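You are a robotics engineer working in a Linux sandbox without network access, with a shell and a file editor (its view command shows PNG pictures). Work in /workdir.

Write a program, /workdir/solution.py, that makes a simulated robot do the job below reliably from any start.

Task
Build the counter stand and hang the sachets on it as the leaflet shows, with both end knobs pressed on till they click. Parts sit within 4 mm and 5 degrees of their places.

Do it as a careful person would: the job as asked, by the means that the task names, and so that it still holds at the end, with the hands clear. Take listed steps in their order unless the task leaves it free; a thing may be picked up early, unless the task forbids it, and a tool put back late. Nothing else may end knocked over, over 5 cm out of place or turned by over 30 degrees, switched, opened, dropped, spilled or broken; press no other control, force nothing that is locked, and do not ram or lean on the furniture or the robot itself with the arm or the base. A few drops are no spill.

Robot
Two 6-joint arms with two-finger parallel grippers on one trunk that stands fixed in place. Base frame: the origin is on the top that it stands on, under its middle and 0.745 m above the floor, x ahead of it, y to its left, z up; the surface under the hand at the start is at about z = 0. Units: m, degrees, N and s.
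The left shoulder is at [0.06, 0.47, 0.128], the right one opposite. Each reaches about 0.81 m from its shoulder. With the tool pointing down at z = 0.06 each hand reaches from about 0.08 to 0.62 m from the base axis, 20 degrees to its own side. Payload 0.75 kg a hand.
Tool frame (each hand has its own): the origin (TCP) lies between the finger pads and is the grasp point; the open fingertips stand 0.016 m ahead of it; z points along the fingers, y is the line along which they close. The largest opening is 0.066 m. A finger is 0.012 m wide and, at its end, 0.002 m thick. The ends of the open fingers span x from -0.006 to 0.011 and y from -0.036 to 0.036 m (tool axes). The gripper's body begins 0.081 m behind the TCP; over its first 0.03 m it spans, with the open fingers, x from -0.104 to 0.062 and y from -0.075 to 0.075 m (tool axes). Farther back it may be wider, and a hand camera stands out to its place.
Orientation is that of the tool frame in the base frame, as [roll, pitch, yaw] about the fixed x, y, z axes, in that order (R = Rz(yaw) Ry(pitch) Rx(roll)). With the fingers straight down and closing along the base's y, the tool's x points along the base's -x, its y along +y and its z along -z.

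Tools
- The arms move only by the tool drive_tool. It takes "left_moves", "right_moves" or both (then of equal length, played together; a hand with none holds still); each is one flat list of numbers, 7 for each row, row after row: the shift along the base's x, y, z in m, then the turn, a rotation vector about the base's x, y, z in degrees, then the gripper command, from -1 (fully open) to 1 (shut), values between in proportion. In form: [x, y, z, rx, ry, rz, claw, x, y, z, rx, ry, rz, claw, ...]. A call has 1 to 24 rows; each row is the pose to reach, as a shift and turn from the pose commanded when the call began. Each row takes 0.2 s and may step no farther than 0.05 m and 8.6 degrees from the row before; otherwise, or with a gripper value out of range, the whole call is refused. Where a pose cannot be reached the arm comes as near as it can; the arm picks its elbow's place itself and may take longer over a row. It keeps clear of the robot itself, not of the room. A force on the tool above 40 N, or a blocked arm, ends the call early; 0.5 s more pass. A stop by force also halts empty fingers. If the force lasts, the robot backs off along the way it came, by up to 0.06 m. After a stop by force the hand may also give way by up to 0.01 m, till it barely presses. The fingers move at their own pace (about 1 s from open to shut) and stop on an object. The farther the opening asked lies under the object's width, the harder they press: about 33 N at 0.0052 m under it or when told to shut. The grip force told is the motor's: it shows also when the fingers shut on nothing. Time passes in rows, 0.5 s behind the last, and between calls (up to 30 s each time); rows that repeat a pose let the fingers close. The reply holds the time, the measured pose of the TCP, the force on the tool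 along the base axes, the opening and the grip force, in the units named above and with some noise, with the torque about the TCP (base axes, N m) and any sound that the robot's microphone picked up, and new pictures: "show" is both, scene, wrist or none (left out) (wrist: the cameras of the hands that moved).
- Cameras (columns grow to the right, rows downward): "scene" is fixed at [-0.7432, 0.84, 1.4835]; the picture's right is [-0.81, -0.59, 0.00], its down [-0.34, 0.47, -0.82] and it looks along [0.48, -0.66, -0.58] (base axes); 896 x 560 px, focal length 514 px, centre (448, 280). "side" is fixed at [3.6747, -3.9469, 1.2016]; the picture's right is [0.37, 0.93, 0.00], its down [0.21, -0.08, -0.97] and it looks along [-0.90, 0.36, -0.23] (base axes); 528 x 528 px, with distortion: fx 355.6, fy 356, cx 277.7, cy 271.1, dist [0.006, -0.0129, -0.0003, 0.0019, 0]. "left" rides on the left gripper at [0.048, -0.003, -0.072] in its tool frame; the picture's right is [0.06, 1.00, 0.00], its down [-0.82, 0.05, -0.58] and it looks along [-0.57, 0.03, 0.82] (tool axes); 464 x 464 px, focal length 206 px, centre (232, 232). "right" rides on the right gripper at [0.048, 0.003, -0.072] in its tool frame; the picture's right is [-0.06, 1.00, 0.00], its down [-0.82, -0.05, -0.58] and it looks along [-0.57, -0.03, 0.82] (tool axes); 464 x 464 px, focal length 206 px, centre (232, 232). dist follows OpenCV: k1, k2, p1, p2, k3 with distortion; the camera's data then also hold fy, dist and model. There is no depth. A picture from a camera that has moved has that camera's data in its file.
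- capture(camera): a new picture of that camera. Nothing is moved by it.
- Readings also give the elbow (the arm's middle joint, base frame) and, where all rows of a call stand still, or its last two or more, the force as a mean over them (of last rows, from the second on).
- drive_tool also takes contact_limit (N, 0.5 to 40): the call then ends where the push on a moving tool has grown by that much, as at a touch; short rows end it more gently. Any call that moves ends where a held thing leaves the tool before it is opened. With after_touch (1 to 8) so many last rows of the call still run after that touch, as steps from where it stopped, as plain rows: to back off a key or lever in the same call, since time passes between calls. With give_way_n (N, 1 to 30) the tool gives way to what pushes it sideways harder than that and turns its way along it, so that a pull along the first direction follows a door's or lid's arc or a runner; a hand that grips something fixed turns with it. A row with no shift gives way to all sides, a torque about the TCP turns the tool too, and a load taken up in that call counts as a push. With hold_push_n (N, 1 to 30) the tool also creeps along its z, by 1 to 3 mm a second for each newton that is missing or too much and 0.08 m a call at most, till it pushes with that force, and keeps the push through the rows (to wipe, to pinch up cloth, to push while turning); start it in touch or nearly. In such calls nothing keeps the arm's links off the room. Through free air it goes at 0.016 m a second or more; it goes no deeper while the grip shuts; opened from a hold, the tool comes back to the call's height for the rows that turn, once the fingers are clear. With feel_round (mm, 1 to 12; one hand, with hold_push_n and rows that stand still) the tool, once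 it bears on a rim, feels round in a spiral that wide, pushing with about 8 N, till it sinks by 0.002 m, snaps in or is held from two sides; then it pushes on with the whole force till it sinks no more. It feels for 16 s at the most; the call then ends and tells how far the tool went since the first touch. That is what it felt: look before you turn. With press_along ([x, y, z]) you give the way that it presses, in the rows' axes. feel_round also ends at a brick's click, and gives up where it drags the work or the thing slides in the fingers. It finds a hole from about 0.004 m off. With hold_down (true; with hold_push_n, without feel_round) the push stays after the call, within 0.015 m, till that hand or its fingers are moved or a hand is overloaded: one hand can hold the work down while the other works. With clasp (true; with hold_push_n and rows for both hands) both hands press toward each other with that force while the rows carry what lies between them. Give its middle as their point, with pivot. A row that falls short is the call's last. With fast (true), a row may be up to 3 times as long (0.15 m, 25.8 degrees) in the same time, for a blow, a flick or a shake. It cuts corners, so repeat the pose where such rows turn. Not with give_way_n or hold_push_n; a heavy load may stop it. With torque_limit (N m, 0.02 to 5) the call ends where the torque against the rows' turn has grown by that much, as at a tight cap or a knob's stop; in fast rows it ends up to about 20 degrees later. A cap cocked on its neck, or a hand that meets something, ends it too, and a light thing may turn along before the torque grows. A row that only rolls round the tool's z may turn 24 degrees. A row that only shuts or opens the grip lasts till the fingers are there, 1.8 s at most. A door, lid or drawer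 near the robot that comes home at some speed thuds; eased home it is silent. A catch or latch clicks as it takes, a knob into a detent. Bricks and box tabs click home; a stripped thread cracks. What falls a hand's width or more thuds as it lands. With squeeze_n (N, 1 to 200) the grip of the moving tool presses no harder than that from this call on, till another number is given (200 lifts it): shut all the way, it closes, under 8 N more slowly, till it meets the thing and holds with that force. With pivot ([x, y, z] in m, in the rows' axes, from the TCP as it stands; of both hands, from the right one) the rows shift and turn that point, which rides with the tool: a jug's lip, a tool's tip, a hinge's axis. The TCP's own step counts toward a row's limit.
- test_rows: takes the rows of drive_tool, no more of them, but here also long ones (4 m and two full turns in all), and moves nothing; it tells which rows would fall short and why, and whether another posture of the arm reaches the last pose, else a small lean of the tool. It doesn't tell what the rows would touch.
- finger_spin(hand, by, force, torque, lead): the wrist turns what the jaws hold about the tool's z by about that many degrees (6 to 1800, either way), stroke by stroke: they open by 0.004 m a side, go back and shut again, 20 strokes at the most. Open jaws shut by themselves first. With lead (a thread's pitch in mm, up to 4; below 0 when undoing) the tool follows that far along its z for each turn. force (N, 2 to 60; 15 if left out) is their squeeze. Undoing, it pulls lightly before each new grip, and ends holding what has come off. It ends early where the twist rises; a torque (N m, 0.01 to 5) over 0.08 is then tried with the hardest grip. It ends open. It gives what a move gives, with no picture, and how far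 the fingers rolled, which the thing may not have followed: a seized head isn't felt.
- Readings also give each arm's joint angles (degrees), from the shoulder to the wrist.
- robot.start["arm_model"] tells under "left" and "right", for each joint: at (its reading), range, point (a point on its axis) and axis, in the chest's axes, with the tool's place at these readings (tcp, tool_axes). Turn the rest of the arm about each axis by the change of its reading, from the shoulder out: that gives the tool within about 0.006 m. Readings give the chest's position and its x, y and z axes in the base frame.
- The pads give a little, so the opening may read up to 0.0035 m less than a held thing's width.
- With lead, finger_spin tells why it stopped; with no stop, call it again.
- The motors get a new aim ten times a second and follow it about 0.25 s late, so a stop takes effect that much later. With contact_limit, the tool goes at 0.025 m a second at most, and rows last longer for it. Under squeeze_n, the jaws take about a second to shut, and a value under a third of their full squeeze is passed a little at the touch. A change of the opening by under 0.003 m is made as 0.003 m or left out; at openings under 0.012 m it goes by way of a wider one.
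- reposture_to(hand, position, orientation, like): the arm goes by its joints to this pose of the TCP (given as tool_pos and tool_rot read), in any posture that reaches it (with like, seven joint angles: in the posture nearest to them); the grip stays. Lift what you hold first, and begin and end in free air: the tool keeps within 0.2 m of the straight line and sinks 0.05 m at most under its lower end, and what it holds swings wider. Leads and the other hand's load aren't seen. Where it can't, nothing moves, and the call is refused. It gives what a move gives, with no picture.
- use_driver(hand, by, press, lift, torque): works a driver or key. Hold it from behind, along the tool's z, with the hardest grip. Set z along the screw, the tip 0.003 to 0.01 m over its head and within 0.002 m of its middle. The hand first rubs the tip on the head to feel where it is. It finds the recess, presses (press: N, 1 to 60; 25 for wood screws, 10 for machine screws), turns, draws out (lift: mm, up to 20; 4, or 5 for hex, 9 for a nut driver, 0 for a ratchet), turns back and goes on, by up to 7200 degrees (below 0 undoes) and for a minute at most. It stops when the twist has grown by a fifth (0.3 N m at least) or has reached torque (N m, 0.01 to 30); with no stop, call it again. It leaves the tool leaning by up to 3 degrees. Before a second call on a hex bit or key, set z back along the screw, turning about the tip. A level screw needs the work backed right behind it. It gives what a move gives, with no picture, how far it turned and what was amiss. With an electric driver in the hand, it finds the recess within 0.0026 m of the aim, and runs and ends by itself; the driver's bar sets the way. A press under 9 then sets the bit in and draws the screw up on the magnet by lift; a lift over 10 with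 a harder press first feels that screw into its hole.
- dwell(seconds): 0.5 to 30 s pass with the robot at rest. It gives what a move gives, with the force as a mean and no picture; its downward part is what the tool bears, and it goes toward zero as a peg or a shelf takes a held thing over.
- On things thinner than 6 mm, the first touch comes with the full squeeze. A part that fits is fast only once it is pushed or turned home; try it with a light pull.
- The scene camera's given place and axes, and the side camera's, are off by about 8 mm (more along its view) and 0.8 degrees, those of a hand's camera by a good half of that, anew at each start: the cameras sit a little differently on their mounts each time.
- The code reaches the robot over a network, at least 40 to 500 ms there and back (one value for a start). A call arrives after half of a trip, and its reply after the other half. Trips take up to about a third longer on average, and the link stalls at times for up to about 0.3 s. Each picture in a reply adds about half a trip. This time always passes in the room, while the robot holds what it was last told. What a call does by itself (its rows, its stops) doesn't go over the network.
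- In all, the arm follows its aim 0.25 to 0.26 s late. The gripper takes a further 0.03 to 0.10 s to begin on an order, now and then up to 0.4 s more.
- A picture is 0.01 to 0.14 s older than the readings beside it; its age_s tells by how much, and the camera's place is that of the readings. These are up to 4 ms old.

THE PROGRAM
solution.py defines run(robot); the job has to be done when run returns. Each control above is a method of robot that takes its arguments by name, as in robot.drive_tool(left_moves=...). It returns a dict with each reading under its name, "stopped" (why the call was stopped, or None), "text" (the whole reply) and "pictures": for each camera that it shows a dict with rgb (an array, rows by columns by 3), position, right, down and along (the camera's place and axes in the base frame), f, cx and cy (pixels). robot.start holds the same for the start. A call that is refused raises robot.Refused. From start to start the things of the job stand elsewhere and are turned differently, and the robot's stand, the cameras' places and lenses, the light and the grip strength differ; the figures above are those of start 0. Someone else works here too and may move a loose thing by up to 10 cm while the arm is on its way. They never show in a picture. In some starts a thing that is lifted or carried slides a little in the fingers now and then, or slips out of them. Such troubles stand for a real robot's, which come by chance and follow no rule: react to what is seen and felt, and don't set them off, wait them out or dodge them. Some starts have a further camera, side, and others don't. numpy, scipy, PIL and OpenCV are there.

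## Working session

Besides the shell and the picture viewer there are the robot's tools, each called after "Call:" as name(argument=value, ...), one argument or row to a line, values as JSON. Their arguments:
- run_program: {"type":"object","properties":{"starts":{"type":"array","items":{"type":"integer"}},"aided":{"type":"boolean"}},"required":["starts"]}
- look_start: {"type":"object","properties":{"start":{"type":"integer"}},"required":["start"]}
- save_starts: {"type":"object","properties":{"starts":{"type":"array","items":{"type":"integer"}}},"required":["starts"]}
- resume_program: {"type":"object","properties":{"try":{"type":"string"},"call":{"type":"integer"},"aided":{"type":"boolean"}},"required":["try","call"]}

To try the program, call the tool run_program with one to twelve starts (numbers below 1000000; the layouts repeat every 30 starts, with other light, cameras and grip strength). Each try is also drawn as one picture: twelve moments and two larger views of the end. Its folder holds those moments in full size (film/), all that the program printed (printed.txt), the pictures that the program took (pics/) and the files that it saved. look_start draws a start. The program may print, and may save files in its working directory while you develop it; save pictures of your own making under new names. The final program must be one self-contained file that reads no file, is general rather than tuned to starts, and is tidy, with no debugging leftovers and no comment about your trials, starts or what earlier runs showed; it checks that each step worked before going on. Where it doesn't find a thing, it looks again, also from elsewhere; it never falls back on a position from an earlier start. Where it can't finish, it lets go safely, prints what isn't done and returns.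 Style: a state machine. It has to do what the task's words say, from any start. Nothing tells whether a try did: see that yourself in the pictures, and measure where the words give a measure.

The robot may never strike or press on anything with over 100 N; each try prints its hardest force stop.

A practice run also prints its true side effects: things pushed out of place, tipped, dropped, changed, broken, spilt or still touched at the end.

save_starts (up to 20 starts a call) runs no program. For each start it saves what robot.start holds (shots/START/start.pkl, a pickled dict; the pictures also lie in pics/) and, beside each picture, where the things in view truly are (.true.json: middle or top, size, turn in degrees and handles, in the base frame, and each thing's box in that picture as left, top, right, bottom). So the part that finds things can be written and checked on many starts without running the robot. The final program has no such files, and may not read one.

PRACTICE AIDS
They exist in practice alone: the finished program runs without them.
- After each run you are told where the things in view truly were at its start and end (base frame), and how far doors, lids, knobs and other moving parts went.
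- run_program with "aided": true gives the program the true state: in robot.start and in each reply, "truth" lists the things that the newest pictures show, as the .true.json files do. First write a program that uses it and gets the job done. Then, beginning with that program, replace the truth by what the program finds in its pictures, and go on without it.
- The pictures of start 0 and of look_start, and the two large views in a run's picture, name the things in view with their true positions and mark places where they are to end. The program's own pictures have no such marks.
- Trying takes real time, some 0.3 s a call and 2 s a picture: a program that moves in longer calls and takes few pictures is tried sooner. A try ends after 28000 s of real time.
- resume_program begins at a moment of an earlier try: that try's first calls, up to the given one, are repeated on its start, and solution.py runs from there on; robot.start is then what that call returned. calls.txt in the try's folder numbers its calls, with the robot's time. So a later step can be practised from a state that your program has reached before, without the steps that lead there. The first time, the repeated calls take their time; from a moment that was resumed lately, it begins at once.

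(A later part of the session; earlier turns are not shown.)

```bash
cd /workdir && cat src/80_job.py
```

```text
# ----------------------------------------------------------------------------
# The job, as a state machine: each state does one thing and returns the next.
# ----------------------------------------------------------------------------
FOOT_DRAG, FOOT_LIFT = 9.0, 6.0                 # N at the pin while the foot is swung
KNOB_PUSHES = (10, 16, 21, 25, 29, 33, 37)      # N, one after the other till the knob clicks
TRIALS = [radius * MM * np.array([math.cos(2.4 * k), math.sin(2.4 * k)])       # how far aside each trial on a pin is made
          for k, radius in enumerate((0, 0, 1.5, 1.5, 1.8, 2, 2.3, 2.5, 2.8, 3))]
SWEEP = [np.array([x, y, 0]) for x in (0.16, 0.36) for y in (-0.42, -0.22, -0.05, 0.05, 0.22, 0.42)]
TALLEST = 0.14      # of the loose things; the hands stay over it while one is lost


def levelled(T, about):
    """A pose that is nearly upright, set quite upright about a point of the thing."""
    return turned(T, swing(T[:3, 2], EZ), apply(T, about)) if T[2, 2] > math.cos(4 * DEG) else T


def gripping(arm, grasp):
    return max(grasp.width - 4.5 * MM, 0.8 * MM) < arm.width < grasp.width + 3 * MM


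class Job:
    MOST_TROUBLES = 25

    def __init__(self, robot):
        self.rig = Rig(robot)
        self.arms, self.bench = self.rig.arms, Bench(self.rig)
        self.planner, self.places = Planner(self.bench), leaflet()
        self.carry = self.seat = self.swing = None
        self.watched, self.unchecked, self.doubts = False, False, []
        self.troubles = self.setbacks = self.swings = self.corrections = 0

    def run(self, state):
        while state:
            try:
                state = state()
            except Trouble as trouble:
                self.note(trouble)
                state = self.recover if self.troubles < self.MOST_TROUBLES else self.finish

    def note(self, trouble):
        print("Trouble:", trouble)
        self.troubles += 1

    # Moves.
    def travel(self, hand, onward, opening):
        """Takes a hand, clear of everything, to the start of a joint path; the other hand makes way if need be."""
        arm, other = self.arms[hand], self.arms[other_hand(hand)]
        width = arm.width if arm.held else max(opening, arm.width)
        for making_way in (False, True):
            if making_way:
                self.rest(other.hand)
            cloud = arm_cloud(other, other.q, other.width)
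            if Room(arm, [cloud]).gaps(onward, width, True).min() > 0.02:
                route = self.bench.room(hand, extra=[cloud]).route(arm.q, onward[0], width, making_way)
                if route is not None:
                    return self.run_route(arm, route, opening)
        raise Trouble("no clear way was found for the %s hand" % hand)

    def run_route(self, arm, route, opening):
        arm.opening = opening
        rows = [paced({arm.hand: part}, STEADY if clearance < 0.025 else 0.03 if arm.held else FAST)[arm.hand] for part, clearance in route]
        self.rig.follow({arm.hand: np.vstack(rows)})
        if arm.adrift:
            self.rig.synchronise(arm.hand)
        if arm.held:
            arm.held.T = arm.tool @ arm.grip

    def rest(self, hand):
        arm, other = self.arms[hand], self.arms[other_hand(hand)]
        if np.abs(arm.q - rest_joints(arm)).max() > 2 * DEG:
            route = self.bench.room(hand, extra=[arm_cloud(other, other.q, other.width)]).route(arm.q, rest_joints(arm), arm.width)
            if route is None:
                raise Trouble("the %s hand finds no clear way back" % hand)
            self.run_route(arm, route, arm.opening)

    def approach(self, hand, opening, *poses):
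        """Travels to the first of the tool poses, with the way through the others free of the other arm."""
        self.travel(hand, self.arms[hand].line(*poses), opening)

    def watch(self, hand, target, points, extra=(), screens=(), floor=0.0, **wishes):
        """Brings a hand's camera to see the points; tells whether it could."""
        arm, other = self.arms[hand], self.arms[other_hand(hand)]
        room = self.bench.room(hand, extra=[arm_cloud(other, other.q, other.width), *extra], floor=floor)
        for goal in self.planner.vantage(hand, target, points, room, screens, **wishes):
            route = room.route(arm.q, goal, arm.width, thorough=False)
            if route is not None:
                self.run_route(arm, route, arm.opening)
                return True
        return False

    def take(self, hand, thing, grasp, stance, onward=()):
        """Brings a hand down on a thing, steering by its camera, and closes it; gives the tool pose aimed at."""
        arm, rig = self.arms[hand], self.rig
        tips = apply(grasp.G, (FINGER_X, 0, FINGER_TIP - 8 * MM))
        self.bench.views = []
        self.approach(hand, grasp.opening, shifted(stance @ grasp.G, HOVER * EZ), stance @ grasp.G, *onward)
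        for rise, reach in ((0.025, 1.3), (0, 0.5)):
            view = self.bench.look(hand)
            thing.T = levelled(thing.T, thing.shape.middle)
            thing.lost = not self.bench.sight(thing, [view], loose_freedom(thing.shape, reach, 0.3))
            SHOT(self, [view], apply(thing.T, tips))  #dev
            if thing.lost:
                raise Trouble("the %s is not where it was" % thing)
            thing.T = spun_like(thing.shape, thing.T, stance)
            goal = shifted(levelled(thing.T, tips) @ grasp.G, rise * EZ)
            rig.move(hand, shifted(goal, (arm.tool[2, 3] - goal[2, 3]) * 0.7 * EZ), goal)
        rig.settle(hand, goal, np.zeros(3), 1.2 * MM)
        rig.set_fingers(hand, 0.0, grasp.squeeze)
        LOG("grip", arm.width / MM, grasp.width / MM, (arm.tool[:3, 3] - goal[:3, 3]) / MM)  #dev
        if not gripping(arm, grasp):
            thing.lost = True
            rig.set_fingers(hand, grasp.opening)
            rig.move(hand, shifted(arm.tool, HOVER * EZ))
            raise Trouble("the fingers did not close on the %s" % thing)
        return goal

    def draw_off(self):
        """Takes the held thing off the pins or the peg, if it is on them; tells whether it was."""
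        arm, place = self.arms[self.carry.hand], self.carry.place
        arm.held.T = arm.tool @ arm.grip
        way = place.way_out(arm.held) if place else []
        if way:
            here = place.miss(arm.held).mean(0) * (1, 0, 1) * (1 if place.along == 0 else EZ)
            self.rig.move(arm.hand, *[shifted(arm.tool, place.seat()[:3, :3] @ (shift - here)) for shift in way], speed=CREEP, free=False)
        return bool(way)

    def let_go(self):
        arm = self.arms[self.carry.hand]
        thing, grasp = arm.held, arm.grasp
        back = (arm.tool @ arm.grip)[:3, :3] @ grasp.back
        arm.held = None
        self.rig.set_fingers(arm.hand, grasp.opening)
        self.rig.move(arm.hand, shifted(arm.tool, HOVER * back), speed=SLOW * 1.5)
        return thing

    # Looks.
    def stand(self):
        return [place.thing for place in self.places if place.thing and place.shape not in (SACHET, KNOB)]

    def vacant(self):
        """The vacant places of the first step that is not done."""
        vacant = [place for place in self.places if place.thing is None]
        return [place for place in vacant if place.step == vacant[0].step]

    def sense(self, reach=0.3):
        """Looks with both hands at the carried thing and at what is to bear it; a knob is all but hidden by the fingers."""
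        hand, thing, place = self.carry.hand, self.carry.thing, self.carry.place
        target, held = apply(place.seat(), place.holes.mean(0)), self.arms[hand].held
        supports = [support.thing for support in place.supports if support.shape is not FOOT]
        for reach in (reach, 1.2, 2.5):
            views = [self.bench.look(h) for h in (hand, other_hand(hand))[:1 + self.watched]]
            seen = self.bench.align(views, self.stand(), supports + [thing] * (not held), target, reach)
            SHOT(self, views, target)  #dev
            if seen - {thing} and (thing in seen or thing.shape is KNOB):
                return
        if not seen - {thing}:
            raise Trouble("the stand is not seen where it was")
        thing.lost = not held
        raise Trouble("the %s is not seen %s" % (thing, "in the hand" if held else "on the stand"))

    def aim(self, seat, shift):
        """The tool pose that has the held thing at a shift from its seat."""
        arm = self.arms[self.carry.hand]
        return arm.bias @ spun_like(arm.held.shape, seat @ pose(shift), arm.held.T) @ inv(arm.grip)

    def look_over(self, spots):
        """Views of the spots from high up, each from another side than those before."""
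        views = []
        for k, spot in enumerate(spots):
            hands = sorted(HANDS, key=lambda hand: norm(spot - SHOULDER[hand]) + 0.12 * (hand == HANDS[k % 2]))
            sights = [unit(spot - view.eye) for view in self.bench.views + views if norm((spot - view.eye)[:2]) < 0.3]
            points = spot + 0.08 * SPHERE * (1, 1, 0)
            screens = [planes for thing in self.stand() for planes in thing.planes()]
            for hand in hands:
                if self.watch(hand, spot, points, screens=screens, floor=TALLEST, unlike=sights[-4:], distance=0.3, pitch=60 * DEG):
                    views.append(self.bench.look(hand))
                    break
        return views

    # States.
    def survey(self):
        self.bench.survey()
        return self.choose

    def choose(self):
        """Decides what is next: to look for a thing, to check the work, or to go on with the first step that is not done."""
        vacant, self.carry, self.setbacks = self.vacant(), None, 0
        if self.doubts or self.sought():
            return self.search
        if self.unchecked and all(place.shape is not SACHET for place in vacant):
            return self.inspect
        if not any(place.takes(thing) and not thing.lost for place in vacant for thing in self.bench.loose(self.places)):
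            return self.finish
        if vacant[0].shape is FOOT:
            return self.clear_way
        self.carry = self.planner.next_carry(self.places, vacant)
        return self.pick

    def sought(self):
        """The lost things that are worth another search; those that are needed now are worth more."""
        return [thing for thing in self.bench.things
                if thing.lost and thing.searches < 2 + 2 * any(place.takes(thing) for place in self.vacant())]

    def search(self):
        """Looks around where things went missing or went wrong, and the next time all over the bench."""
        bench, sought = self.bench, self.sought()
        near = self.doubts + [thing.middle for thing in sought if not thing.searches]
        spots = [point * (1, 1, 0) + 0.04 * axis_rot(2, k * math.pi / 2) @ EX for point in near[:2] for k in range(4)]
        self.doubts = []
        for thing in sought:
            thing.searches += 1
        views = self.look_over(spots or SWEEP)
        bench.review(views, bench.loose(self.places[1:] if len(self.stand()) == 1 else self.places))
        for place, thing in itertools.product(self.vacant(), sought):
            if thing.lost and place.takes(thing) and place.shape is not FOOT and not place.thing:
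                thing.T = place.seat()
                thing.lost = not bench.sight(thing, best_views(thing, views), loose_freedom(thing.shape, 1.5, 0.5), least=0.4)
                if not thing.lost and place.holds(thing) and place.shape is not KNOB:
                    place.thing = thing
        SHOT(self, views, np.zeros(3))  #dev
        return self.choose

    def foot(self):
        return next(thing for thing in self.bench.things if thing.shape is FOOT)

    def clear_way(self):
        """Plans how the heavy foot is walked round to face the robot, and stands aside what is in its way."""
        foot, planner = self.foot(), self.planner
        yaw = yaw_of(foot.T[:3, 0])
        astray = max(abs(foot.T[0, 3] - STAND_X) / 0.03, abs(wrap(math.pi - yaw)) / (9 * DEG))
        if astray > 1 + 0.25 * max(self.swings - 3, 0):
            walks = planner.walks(foot)
            self.swing = cheapest(planner.swing(foot, walk) for walk in walks if walk.cost < walks[0].cost + 1.5)
            walk = self.swing or walks[0]
            swept, later = ([Thing(FOOT, foot.colour, T) for T in poses] for poses in (walk.path, walk.later))
            others = [thing for thing in self.bench.loose(self.places) if thing is not foot]
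            for thing in sorted(others, key=lambda thing: -thing.middle[2]):
                if (covered([thing]) & covered(swept, 0.008)).any():
                    self.carry = planner.parking(thing, keep_out=covered(swept + later, 0.04))
                    if self.carry:
                        return self.pick
            if self.swing:
                return self.walk
            if astray > 2:
                pins = np.vstack([apply(T, box([0], [walk.y], (0.04, 0.08, 0.12))) for T in walk.path[:4]])
                self.carry = planner.clearing(pins, others, covered(swept + later, 0.07))
                if self.carry:
                    return self.pick
        foot.T, self.places[0].thing = flat_pose(*foot.T[:2, 3], 0, yaw), foot
        return self.choose

    def walk(self):
        """Swings one end of the foot by its pin, easing its weight."""
        foot, rig, (_, _, path, _, hand, grasp) = self.foot(), self.rig, self.swing
        arm = self.arms[hand]
        self.swings += 1
        grip = inv(path[0]) @ self.take(hand, foot, grasp, path[0], path[1:] @ grasp.G)
        try:
            rig.drag(hand, path @ grip, FOOT_DRAG, FOOT_LIFT)
        except Trouble as trouble:
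            self.note(trouble)
            rig.bumps = []
        foot.T = path[norm((path @ grip - arm.tool)[:, :3, 3]).argmin()]
        rig.set_fingers(hand, grasp.opening)
        rig.move(hand, shifted(arm.tool, HOVER * EZ), speed=STEADY)
        view = self.bench.look(hand)
        foot.lost = not self.bench.sight(foot, [view], freedom(5 * MM, 2 * MM, 0.3 * DEG, 2.5 * DEG))
        SHOT(self, [view], foot.middle)  #dev
        LOG("foot", foot.T[:2, 3] / MM, yaw_of(foot.T[:3, 0]) / DEG, "planned", path[-1][:2, 3] / MM, yaw_of(path[-1][:3, 0]) / DEG)  #dev
        return self.choose

    def pick(self):
        _, hand, thing, grasp, stance, _, place = self.carry
        arm = self.arms[hand]
        goal = self.take(hand, thing, grasp, stance)
        arm.held, arm.grasp = thing, grasp
        arm.grip = shifted(inv(grasp.G), (inv(arm.tool) @ goal)[:3, 3] * (1, 0, 1))
        if not self.draw_off():
            self.rig.move(hand, shifted(arm.tool, HOVER * EZ), speed=STEADY)
        self.bench.measure_grip(arm)
        if not gripping(arm, grasp):
            raise Trouble("the %s did not stay in the hand" % thing)
        return self.bring if place else self.park

    def park(self):
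        """Sets the held thing down on the bench."""
        hand, goal = self.carry.hand, self.carry.goal
        arm, thing = self.arms[hand], self.carry.thing
        self.approach(hand, 0.0, shifted(goal, HOVER * EZ) @ inv(arm.grip), goal @ inv(arm.grip))
        self.bench.measure_grip(arm)
        self.rig.move(hand, shifted(goal, 8 * MM * EZ) @ inv(arm.grip))
        self.rig.move(hand, shifted(goal, -3 * MM * EZ) @ inv(arm.grip), speed=CREEP, free=False)
        thing.T, thing.parked = arm.tool @ arm.grip, thing.parked + 1
        LOG("parked at", thing.T[:3, 3] / MM)  #dev
        thing.T[2, 3] = goal[2, 3]
        self.let_go()
        view = self.bench.look(hand)
        thing.lost = not self.bench.sight(thing, [view], loose_freedom(thing.shape, 1.0, 0.4))
        SHOT(self, [view], thing.middle)  #dev
        return self.choose

    def bring(self):
        """Carries the thing to just before its place, and the other hand to where it sees both."""
        hand, thing, place = self.carry.hand, self.carry.thing, self.carry.place
        arm, seat = self.arms[hand], place.seat()
        final = self.carry.goal @ inv(arm.grip)
        self.approach(hand, 0.0, shifted(final, seat[:3, :3] @ place.ready), final)
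        way = arm.line(arm.tool, final, shifted(final, HOVER * self.carry.goal[:3, :3] @ arm.grasp.back))
        holes = sorted(apply(seat @ pose(place.poised), place.holes), key=lambda hole: norm(hole - SHOULDER[other_hand(hand)]))
        sight = holes[0] - (arm.tool @ arm.model.mount())[:3, 3]
        before = [unit(holes[0] - self.arms[other_hand(hand)].tool[:3, 3])] * min(self.setbacks, 1)
        self.watched = self.watch(
            other_hand(hand), 0.8 * holes[0] + 0.2 * holes[-1], np.vstack([hole + 12 * MM * SPHERE for hole in holes[:1] + holes]),
            [arm_cloud(arm, way[::3], arm.grasp.opening)],
            hand_planes(arm.tool, arm.width) + [planes for other in self.bench.present() if other is not thing for planes in other.planes()],
            unlike=[unit(sight), unit(sight * (1, 1, 0)), *before])
        for arm in self.arms.values():
            arm.bias = np.eye(4)
        self.sense(1.0)
        self.sense(0.6)
        return self.engage

    def engage(self):
        """Lines the holes up with the pins or the peg and tries them on, a little aside if they bear on the tips."""
        hand, thing, place = self.carry.hand, self.carry.thing, self.carry.place
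        self.rig.clicks = 0
        for attempt, step in enumerate(TRIALS):
            aside = np.insert(step, place.along, 0)
            for _ in range(4 if attempt < 2 else 2):
                self.rig.move(hand, self.aim(place.seat(), place.poised + aside))
                self.sense()
                miss = place.miss(thing, place.poised + aside)
                LOG("poised", miss / MM, angle(thing.T[:3, 2], EZ) / DEG)  #dev
                if norm(np.delete(miss, place.along, 1)).max() < place.play and np.abs(miss[:, place.along]).max() < 2.5 * MM:
                    break
            self.seat = place.seat() @ pose(aside)
            for stage in place.entry:
                self.rig.move(hand, *[self.aim(self.seat, shift) for shift in stage], speed=CREEP, free=False)
                self.sense()
                miss = place.miss(thing, stage[-1])
                LOG("entry", miss / MM, angle(thing.T[:3, 2], EZ) / DEG)  #dev
                if miss[:, place.along].max() > 3.5 * MM or norm(np.delete(miss, place.along, 1)).max() > 5 * MM:
                    break
            else:
                return self.lower
            self.draw_off()
            self.sense(0.6)
        raise Trouble("the %s does not go on" % thing)

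    def lower(self):
        """Runs the thing home."""
        hand, thing, place = self.carry.hand, self.carry.thing, self.carry.place
        way = place.onward
        for _ in range(3):
            self.rig.move(hand, *[self.aim(self.seat, shift) for shift in way], speed=CREEP, free=False)
            self.sense()
            miss = place.miss(thing)[:, place.along]
            LOG("home", place.miss(thing) / MM, angle(thing.T[:3, 2], EZ) / DEG)  #dev
            if thing.shape is KNOB:
                return self.press
            if np.abs(miss).max() < (1.2 if thing.shape is SACHET else 3) * MM:
                break
            way = [way[-1] - 0.6 * np.clip(miss.mean(), -3 * MM, 3 * MM) * np.eye(3)[place.along]]
        if miss.max() > 6 * MM:
            raise Trouble("the %s does not go home" % thing)
        return self.release

    def press(self):
        """Presses a knob harder and harder till it clicks."""
        hand = self.carry.hand
        rest = self.arms[hand].q
        for force in KNOB_PUSHES:
            if not self.rig.clicks:
                self.rig.push(hand, rest, -force * EZ)
                LOG("push", force, (self.arms[hand].tool - self.arms[hand].model.tool(rest))[:3, 3] / MM)  #dev
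        if not self.rig.clicks:
            raise Trouble("the knob does not click")
        return self.release

    def release(self):
        """Lets go and checks that the thing sits in its place."""
        thing, place = self.let_go(), self.carry.place
        self.sense(1.5)
        LOG("left", place.miss(thing) / MM, gap(spun_like(thing.shape, place.seat(), thing.T), thing.T)[1] / DEG)  #dev
        if thing.shape is not KNOB and not place.holds(thing):
            self.sense(1.0)
            self.corrections += 1
            if not place.holds(thing) and (self.corrections < 8 or norm(place.miss(thing)).max() > 8 * MM):
                raise Trouble("the %s does not sit in its place" % thing)
        thing.T, place.thing = spun_like(thing.shape, thing.T, place.seat()), thing
        self.unchecked = thing.shape is SACHET or not self.vacant()
        return self.choose

    def inspect(self):
        """Looks at the front of the stand with both hands; the place of a sachet that is gone or astray is vacant again."""
        hung = [place for place in self.places if place.thing and place.shape is SACHET]
        row = hung[-len(PEG_YS):]
        self.unchecked = False
        for hand in HANDS:
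            near = sorted(row, key=lambda place: norm(place.thing.middle - SHOULDER[hand]))[:2]
            holes = np.array([apply(place.thing.T, place.holes[0]) for place in near])
            screens = [planes for thing in self.stand() for planes in thing.planes()]
            if not self.watch(hand, holes.mean(0), np.vstack([hole + 15 * MM * SPHERE for hole in holes]), screens=screens,
                              unlike=[EX], pitch=45 * DEG):
                continue
            for reach in (1.0, 0.6):
                view = self.bench.look(hand)
                seen = self.bench.align([view], self.stand(), [place.thing for place in near], holes.mean(0), reach)
                SHOT(self, [view], holes.mean(0))  #dev
            for place in near:
                LOG("inspect", place, place.thing in seen, place.miss(place.thing) / MM, gap(spun_like(SACHET, place.seat(), place.thing.T), place.thing.T)[1] / DEG)  #dev
                thing = place.thing
                thing.lost = thing not in seen and paint_match(thing, thing.T, [view], self.bench.present()) < 0.15
                if thing.lost or not place.holds(thing) and self.vacant() and self.corrections < 8:
                    print("The %s is not in its place any more." % thing)
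                    place.thing, self.corrections = None, self.corrections + 1
        return self.choose

    def recover(self):
        """Goes on after a trouble: with what the hand still holds, or else from a new look at the bench."""
        carry, self.setbacks = self.carry, self.setbacks + 1
        self.planner.failures += [carry] * bool(carry)
        self.doubts, self.rig.bumps = self.doubts + self.rig.bumps, []
        arm = self.arms[carry.hand] if carry else None
        if arm and arm.held and not gripping(arm, arm.grasp):
            arm.held.T, arm.held.lost, arm.held = arm.tool @ arm.grip, True, None
        for empty in self.arms.values():
            if not empty.held and empty.opening == 0:
                self.rig.set_fingers(empty.hand, empty.width + 15 * MM)
        if not (arm and arm.held):
            return self.choose
        if arm.held.shape is KNOB and self.rig.clicks and carry.place.way_out(arm.held):
            return self.release
        self.draw_off()
        self.bench.measure_grip(arm)
        if self.setbacks > 1:
            self.carry = self.planner.parking(arm.held) or carry._replace(goal=carry.stance, place=None)
        return self.bring if self.carry.place else self.park

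    def finish(self):
        """Sets down what is still held, takes the hands clear and tells what is not done."""
        for hand, arm in self.arms.items():
            try:
                if arm.held:
                    self.draw_off()
                    self.carry = self.planner.parking(arm.held) or self.carry._replace(goal=self.carry.stance, place=None)
                    self.park()
                self.rest(hand)
            except Trouble as trouble:
                self.note(trouble)
        undone = [str(place) for place in self.places if place.thing is None]
        print("Not done: " + "; ".join(undone) if undone else "The stand is built.")


def run(robot):
    job = Job(robot)
    job.run(job.survey)
```

```bash
cd /workdir && cat src/60_room.py src/62_grasps.py
```

```text
# ----------------------------------------------------------------------------
# Keeping clear.  An arm is a set of balls, everything else a cloud of points.
# ----------------------------------------------------------------------------
def finger_balls():
    """Balls (x, y, z, radius) of the finger on the +y side, its pad at y = 0."""
    heights, halves, thicknesses = np.array(FINGER[::-1], float).T
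    balls = []
    for z in (13.5, 8, 2, -5, -13, -23, -35, -50, -67):
        half, radius = np.interp(z, heights, halves), max(np.interp(z, heights, thicknesses) / 2, 1.5)
        balls += [(FINGER_X / MM + x, radius, z, radius) for x in np.linspace(radius - half, half - radius, 3)]
    return np.array(balls) * MM


FINGER_BALLS = finger_balls()
BODY_BALLS = np.array([(x, y, -90, 18) for x in (-9, 9) for y in np.linspace(-62, 62, 7)]
                      + [(x, 0, -120, 33) for x in (-5, -30, -55, -77, -98)]
                      + [(x, 0, -86, 19) for x in (32, 50)]
                      + [(0, 0, z, 46) for z in (-160, -185, -210)]) * MM
LINK_RADIUS = 0.045
ROAM = np.array([30, 30, 30, 25, 30, 40]) * DEG     # how far a random path may stray beyond its ends
SPHERE = unit(box(*[(-1, 0, 1)] * 3)[np.arange(27) != 13])
ROBOT_COLUMNS = [((0, 0, 0), (0, 0, 0.09), 0.05), ((0, 0, 0.09), (-0.16, 0, 0.58), 0.03),
                 *[((x, y, 0), (x, y, height), radius) for x, y, _ in SHOULDER.values()
                   for height, radius in ((0.012, 0.105), (0.14, 0.062))]]


def hand_balls(opening):
    finger = FINGER_BALLS + (0, opening / 2, 0, 0)
    return np.vstack([finger, finger * (1, -1, 1, 1), BODY_BALLS])


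def arm_balls(arm, q, opening, laden):
    """Centres and radii of the balls of an arm at a stack of joint vectors."""
    balls = hand_balls(opening)
    if laden and arm.held:
        points = apply(arm.grip, thinned(arm.held.shape.cloud, 12 * MM))
        balls = np.vstack([balls, np.column_stack([points, np.full(len(points), 2 * MM)])])
    elbow, wrist, tool = arm.model.limbs(q)
    along = np.linspace(0, 1, 7)[:, None]
    links = np.concatenate([elbow[:, None] + along * (wrist - elbow)[:, None],
                            elbow[:, None] + along[1:3] * (SHOULDER[arm.hand] - elbow)[:, None]], 1)
    centres = balls[:, :3] @ tool[:, :3, :3].swapaxes(1, 2) + tool[:, None, :3, 3]
    return np.concatenate([centres, links], 1), np.r_[balls[:, 3], np.full(links.shape[1], LINK_RADIUS)]


def arm_cloud(arm, q, opening):
    centres, radii = arm_balls(arm, np.atleast_2d(q), opening, True)
    return thinned((centres[:, :, None] + (radii[:, None, None] + 5 * MM) * SPHERE).reshape(-1, 3), 5 * MM)


def strain(q):
    """How awkward postures are; infinite out of reach."""
    room = np.minimum(q - JOINT_LOW, JOINT_HIGH - q)
    cost = (np.sum(np.maximum(1 - room / (22 * DEG), 0) ** 2, -1) + 2 * np.maximum(1 - q[..., 4] / (30 * DEG), 0) ** 2
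            + 0.12 * q[..., 3] ** 2 + 0.04 * q[..., 5] ** 2)
    return np.where((room.min(-1) > 2 * DEG) & (q[..., 4] > 10 * DEG), cost, np.inf)


class Room:
    """What one arm has to keep clear of."""
    FAR = 0.09

    def __init__(self, arm, clouds, ground=np.full(ROBOT_FEET.shape, -1.0)):
        self.arm, self.ground, self.tree = arm, ground, cKDTree(np.vstack(clouds), balanced_tree=False)

    def gaps(self, q, opening, laden=False):
        """The least clearance of the arm at each of a stack of joint vectors."""
        centres, radii = arm_balls(self.arm, q, opening, laden)
        near = np.minimum(self.tree.query(centres, eps=0.1, distance_upper_bound=self.FAR)[0], self.FAR)
        above = centres[..., 2] - on_map(self.ground, centres) + 6 * MM
        return (np.minimum(near, above) - radii).min(-1)

    def costs(self, tools, opening, wanted=7 * MM, least=0.0):
        """How ill the hand fits each row of tool poses; infinite where it does not."""
        q = self.arm.model.rough_joints(tools)
        cost = strain(q).max(-1)
        fits = np.isfinite(cost) & (np.ptp(q, axis=-2).max(-1) < 150 * DEG)
        gaps = np.zeros(cost.shape)
        if fits.any():
            gaps[fits] = self.gaps(q[fits].reshape(-1, 6), opening).reshape(-1, q.shape[-2]).min(1)
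        return np.where(gaps > least, cost + 3 * np.maximum(1 - gaps / wanted, 0) ** 2, np.inf)

    def exits(self, q, opening):
        """Straight ways out from a posture, each with the clearance at its end."""
        T = self.arm.model.tool(q)
        home = unit((SHOULDER[self.arm.hand] - T[:3, 3]) * (1, 1, 0))
        found = [(q[None], self.gaps(q[None], opening, True)[0])]
        for way in (EZ, unit(EZ + home), -T[:3, 2], unit(0.4 * EZ + home), unit(0.5 * EZ - EX)):
            path = self.arm.model.joints(pose(T[:3, 3] + np.outer(np.arange(21) * 0.01, way), T[:3, :3]))
            path = path[:np.argmin(np.r_[True, np.isfinite(strain(path[1:])), False])]
            path[0] = q
            gaps = self.gaps(path, opening, True)
            free = np.minimum.accumulate(gaps) > min(gaps[0] - 2 * MM, 8 * MM)
            found += [(path[:n + 1], gaps[n]) for n in (3, 6, 10, 15, 20) if n < len(path) and free[n]]
        return found

    def reach(self, a, b, opening, margin):
        """How far the joints can go from a straight toward b."""
        path = divided([a, b], 2.5 * DEG)
        for first in range(1, len(path), 6):
            blocked = self.gaps(path[first:first + 6], opening, True) <= margin
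            if blocked.any():
                return path[first + blocked.argmax() - 1]
        return b

    def grown(self, starts, goals, opening, margin):
        """The corners of a clear path from one of the starts to one of the goals, found by two random trees."""
        ends, draw = np.array([*starts, *goals, rest_joints(self.arm)]), np.random.default_rng(0)
        low = np.maximum(ends.min(0) - ROAM, np.minimum(ends.min(0), JOINT_LOW + (0, 0, 0, 0, 130 * DEG, 0)))
        high = np.minimum(ends.max(0) + ROAM, np.maximum(ends.max(0), JOINT_HIGH - (0, 0, 30 * DEG, 0, 10 * DEG, 0)))
        trees = [[[q] for q in starts], [[q] for q in goals]]       # each node is the list of corners from its root
        for turn in range(500):
            aim, tips = draw.uniform(low, high), {}
            for side in (turn % 2, 1 - turn % 2):
                branch = trees[side][joint_length(np.array([node[-1] for node in trees[side]]), aim).argmin()]
                tip = self.reach(branch[-1], aim, opening, margin)
                tips[side], met, aim = branch + [tip], tip is aim, tip
                if joint_length(branch[-1], tip) > 4 * DEG:
                    trees[side].append(tips[side])
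            if met:
                corners = tips[0] + tips[1][-2::-1]
                kept = [0]
                while kept[-1] < len(corners) - 1:
                    kept.append(next(k for k in range(len(corners) - 1, kept[-1], -1) if k == kept[-1] + 1
                                     or self.reach(corners[kept[-1]], corners[k], opening, margin) is corners[k]))
                return np.array(corners)[kept]
        return None

    def route(self, start, goal, opening, thorough=True):
        """Joint paths, each with its clearance, that lead one after the other to the goal; None if there are none."""
        def lifted(q, by):
            return np.clip(q + by * DEG * np.array([0, -1, 0.3, 0, 0.5, 0]), JOINT_LOW, JOINT_HIGH)

        def legs(out, corners, back):
            parts = [out, *np.stack([corners[:-1], corners[1:]], 1), back[::-1]]
            return [(part, self.gaps(divided(part, 4 * DEG), opening, True).min()) for part in parts if len(part) > 1]

        ways, rest = [], rest_joints(self.arm)
        exits = self.exits(start, opening), self.exits(goal, opening)
        for (out, out_gap), (back, back_gap) in itertools.product(*exits):
            a, b = out[-1], back[-1]
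            for via in ([], [lifted((a + b) / 2, 15)], [lifted(a, 20), lifted(b, 20)], [rest], [lifted(rest, 20)]):
                corners = np.array([a, *via, b])
                cost = joint_length(corners[:-1], corners[1:]).sum() + 0.03 * (len(out) + len(back)) + 0.2 * len(via)
                ways.append((cost, min(out_gap, back_gap), out, corners, back))
        ways.sort(key=lambda way: way[0])
        for margin in (0.028, 0.018, 0.009):
            for _, _, out, corners, back in [way for way in ways if way[1] > margin][:100]:
                path = divided(corners, 2.5 * DEG)
                if all(self.gaps(part, opening, True).min() > margin for part in (path[::5], path)):
                    return legs(out, corners, back)
            roots = [{path[-1].tobytes(): path for path, clearance in side if clearance > margin} for side in exits]
            if thorough and margin < 0.02 and all(roots):
                corners = self.grown(*([path[-1] for path in side.values()] for side in roots), opening, margin)
                if corners is not None:
                    return legs(roots[0][corners[0].tobytes()], corners, roots[1][corners[-1].tobytes()])
        return None


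def joint_length(a, b):
    return np.abs(b - a) @ (1, 1, 1, 0.4, 0.5, 0.3)


def rest_joints(arm):
    side = np.sign(SHOULDER[arm.hand][1])
    return ik(arm.hand, pose((0.26, 0.4 * side, 0.28), hand_axes(-20 * DEG * side)))
# ----------------------------------------------------------------------------
# Grasps (tool poses in the thing's frame) and the places that the leaflet shows.
# ----------------------------------------------------------------------------
Grasp = namedtuple("Grasp", "G width opening squeeze lying back cost")
HOVER = 0.05        # how far over a grasp the hand stops to look, and how far it lifts or backs off


def pinches(shape, leans, tip, width, spare, yaws=(0,), squeeze=200, lying=False):
    """Grasps with the fingertips' middle at tip(sin, cos of the lean), in mm along the yaw and up."""
    grasps = []
    for yaw, lean, roll in itertools.product(np.radians(yaws), np.radians(leans), (0, math.pi)):
        ahead, up = tip(math.sin(lean), math.cos(lean))
        R = hand_axes(yaw, lean, roll)
        G = pose(axis_rot(2, yaw) @ (ahead, 0, up) * MM - R @ (FINGER_X, 0, FINGER_TIP), R)
        body = cKDTree(shape.cloud).query(apply(G, BODY_BALLS[:, :3]))[0] - BODY_BALLS[:, 3]
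        if body.min() > 3 * MM:
            grasps.append(Grasp(G, width * MM, min((width + spare) * MM, WIDEST), squeeze, lying,
                                -R[:, 2] if lying else EZ, 0.0 if lying else 1.5 * lean ** 2))
    return grasps


STANDING_GRASPS = {
    FOOT: pinches(FOOT, (0, 15, 28, 40), lambda s, c: (9 * s, 16.5 + 5 * s), 9, 22,
                  [side * yaw for side in (1, -1) for yaw in range(60, 121, 15)]),
    POST: pinches(POST, (0, 15, 28, 40), lambda s, c: (11 * s, 108.5 + 5 * s), 9, 20),
    RAIL: pinches(RAIL, (0, 15, 28, 40), lambda s, c: (5 * s, 1.5 + 5 * s), 30, 16, (90, -90)),
    HEADER: pinches(HEADER, (0, 15, 28, 40, 50), lambda s, c: (12 * s, 34), 3, 20, (90,)),
    SACHET: pinches(SACHET, (0, 12, 24, 35, 45), lambda s, c: (7 * s - 16, 67 + 3 * s), 3, 11, (90,)),
    KNOB: pinches(KNOB, (0, 15, 30), lambda s, c: (6 * s, 3 + 5 * s), 20, 16)}
LYING_GRASPS = {
    POST: pinches(POST, (45, 60, 75, 90, 115), lambda s, c: (12 - 5 * abs(c), 62 - 10 * c), 17.4, 18, lying=True),
    SACHET: pinches(SACHET, (45, 55, 70, 90, 115), lambda s, c: (7.5 - 5 * abs(c), 30 - 6 * c), 44, 22, squeeze=6, lying=True),
    KNOB: pinches(KNOB, (45, 60, 90, 115), lambda s, c: (8 - 5 * abs(c), 2.5 + 5 * s), 20, 16, lying=True)}


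def grasps_of(shape, T):
    return (STANDING_GRASPS if T[2, 2] > math.cos(40 * DEG) else LYING_GRASPS).get(shape, [])


def stances(shape, T):
    """The poses in which a thing is just the same; when it lies, its x points down."""
    if T[2, 2] > math.cos(40 * DEG):
        count = shape.symmetry or 24
        return T @ pose(R=axis_rot(2, np.arange(count) * 2 * math.pi / count))
    if shape.symmetry == ROUND:
        return pose(T[:3, 3], frame(T[:3, 2], -EZ))[None]
    return (T @ flat_pose(0, 0, 0, math.pi * (T[2, 0] > 0 and shape.symmetry == 2)))[None]


def spun_like(shape, T, like):
    """Of the poses in which a thing is just the same, the one nearest to another."""
    if shape.symmetry == ROUND:
        return pose(T[:3, 3], frame(T[:3, 2], like[:3, 0]))
    return T @ flat_pose(0, 0, 0, math.pi * (T[:3, 1] @ like[:3, 1] < 0 and shape.symmetry == 2))


class Place:
    """Where a thing belongs.  Its way in is given as shifts from the seat: ready, poised, the stages of the entry, onward."""

    def __init__(self, step, shape, colour, y=0.0):
        self.step, self.shape, self.colour, self.y, self.thing = step, shape, colour, y, None

    def __str__(self):
        return "step %d, %s %s" % (self.step, self.colour, self.shape.kind)

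    def takes(self, thing):
        return (thing.shape, thing.colour) == (self.shape, self.colour)

    def miss(self, thing, shift=np.zeros(3)):
        """How far each hole of a thing is from where a shift from the seat has it, in the seat's axes."""
        seat = self.seat()
        there = spun_like(self.shape, seat @ pose(shift), thing.T)
        return (apply(thing.T, self.holes) - apply(there, self.holes)) @ seat[:3, :3]

    def holds(self, thing):
        """Whether the thing sits here well enough."""
        seat = self.seat()
        miss, turn = np.abs(self.miss(thing)).max(0), gap(spun_like(self.shape, seat, thing.T), thing.T)[1]
        return miss[self.along] < 3.2 * MM and miss.max() < 5.5 * MM and turn < 4.2 * DEG

    def way_out(self, thing):
        """The shifts from the seat by which a thing leaves; none if it is not on the pins or the peg."""
        miss, way = self.miss(thing).mean(0), [self.ready, self.poised, *itertools.chain(*self.entry), *self.onward[:-1]]
        near = norm(np.delete(miss, self.along)) < 14 * MM and miss[self.along] > -20 * MM and thing.upright
        return [shift for shift in way[::-1] if near and shift[self.along] > miss[self.along] - MM]


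class PinPlace(Place):
    """On one or two pins, given as (place below, tip of its pin); the seat is `depth` under the tips."""
    along, play = 2, 1.0 * MM       # the axis of the way in, and how well the holes are to be lined up across it

    def __init__(self, step, shape, colour, pins, depth):
        super().__init__(step, shape, colour, np.mean([below.y + tip[1] for below, tip in pins]))
        self.pins, self.supports = pins, list(dict.fromkeys(below for below, _ in pins))
        self.holes = np.array([(0, below.y + tip[1] - self.y, 0) for below, tip in pins])
        self.ready, self.poised = (depth + 14 * MM) * EZ, (depth + 4 * MM) * EZ
        self.entry = [[(depth - sunk) * EZ] for sunk in (7 * MM, 15 * MM) if sunk < depth - 4 * MM]
        self.onward = [-1.5 * MM * EZ]
        self.depth = depth

    def seat(self):
        tips = np.array([apply(below.thing.T, tip) for below, tip in self.pins])
        yaw = yaw_of(tips[-1] - tips[0]) - math.pi / 2 if len(tips) > 1 else 0.0
        return flat_pose(*tips.mean(0) - self.depth * EZ, yaw)


class PegPlace(Place):
    """On a peg of a rail."""
    OUT, SLACK = 32 * MM, HOLE_RADIUS - PEG_RADIUS
    along, play = 0, 1.6 * MM

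    def __init__(self, step, colour, rail, y):
        super().__init__(step, SACHET, colour, y)
        self.supports, self.holes = [rail], np.array([SACHET_HOLE_Z * EZ])
        self.ready, self.poised, *way = [np.array([x - self.OUT, 0, z - PEG_Z + self.SLACK]) for x, z in np.array(
            [(80, 12), (68, 12), (62, 11.5), (55, 8), (49, 5.3), (32, 5), (32, 1.5)]) * MM]
        self.entry, self.onward = [way[:2]], way[2:]

    def seat(self):
        rail = self.supports[0].thing.T
        hole = apply(rail, (self.OUT, self.y, PEG_Z)) - self.SLACK * EZ
        return flat_pose(*hole - SACHET_HOLE_Z * EZ, yaw_of(rail[:3, 0]))


def leaflet():
    """The places in the leaflet's order.  Seen from the front, the stand's y runs to the right."""
    foot, pin = Place(1, FOOT, "grey"), POST_TOP - POST_SHOULDER
    black = [PinPlace(2, POST, "black", [(foot, (0, y, FOOT_PIN_TOP))], FOOT_PIN_TOP - FOOT_TOP) for y in (-PIN_Y, PIN_Y)]
    lower = PinPlace(3, RAIL, "red", [(post, POST_TOP * EZ) for post in black], pin)
    tips = [(0, y, pin) for y in (-PIN_Y, PIN_Y)]       # of the pins that stand out of a rail
    chrome = [PinPlace(5, POST, "chrome", [(lower, tip)], pin - RAIL_TOP) for tip in tips]
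    upper = PinPlace(6, RAIL, "red", [(post, POST_TOP * EZ) for post in chrome], pin)
    header = PinPlace(8, HEADER, "yellow", [(upper, tip) for tip in tips], pin - RAIL_TOP)
    row = ("orange", "green", "blue", "purple")
    return [foot, *black, lower, *[PegPlace(4, colour, lower, y) for colour, y in zip(row, PEG_YS)],
            *chrome, upper, *[PegPlace(7, colour, upper, y) for colour, y in zip(row[::-1], PEG_YS)],
            header, *[PinPlace(9, KNOB, "gold", [(header, tip - RAIL_TOP * EZ)], pin - RAIL_TOP - HEADER_BAR_TOP) for tip in tips]]
```

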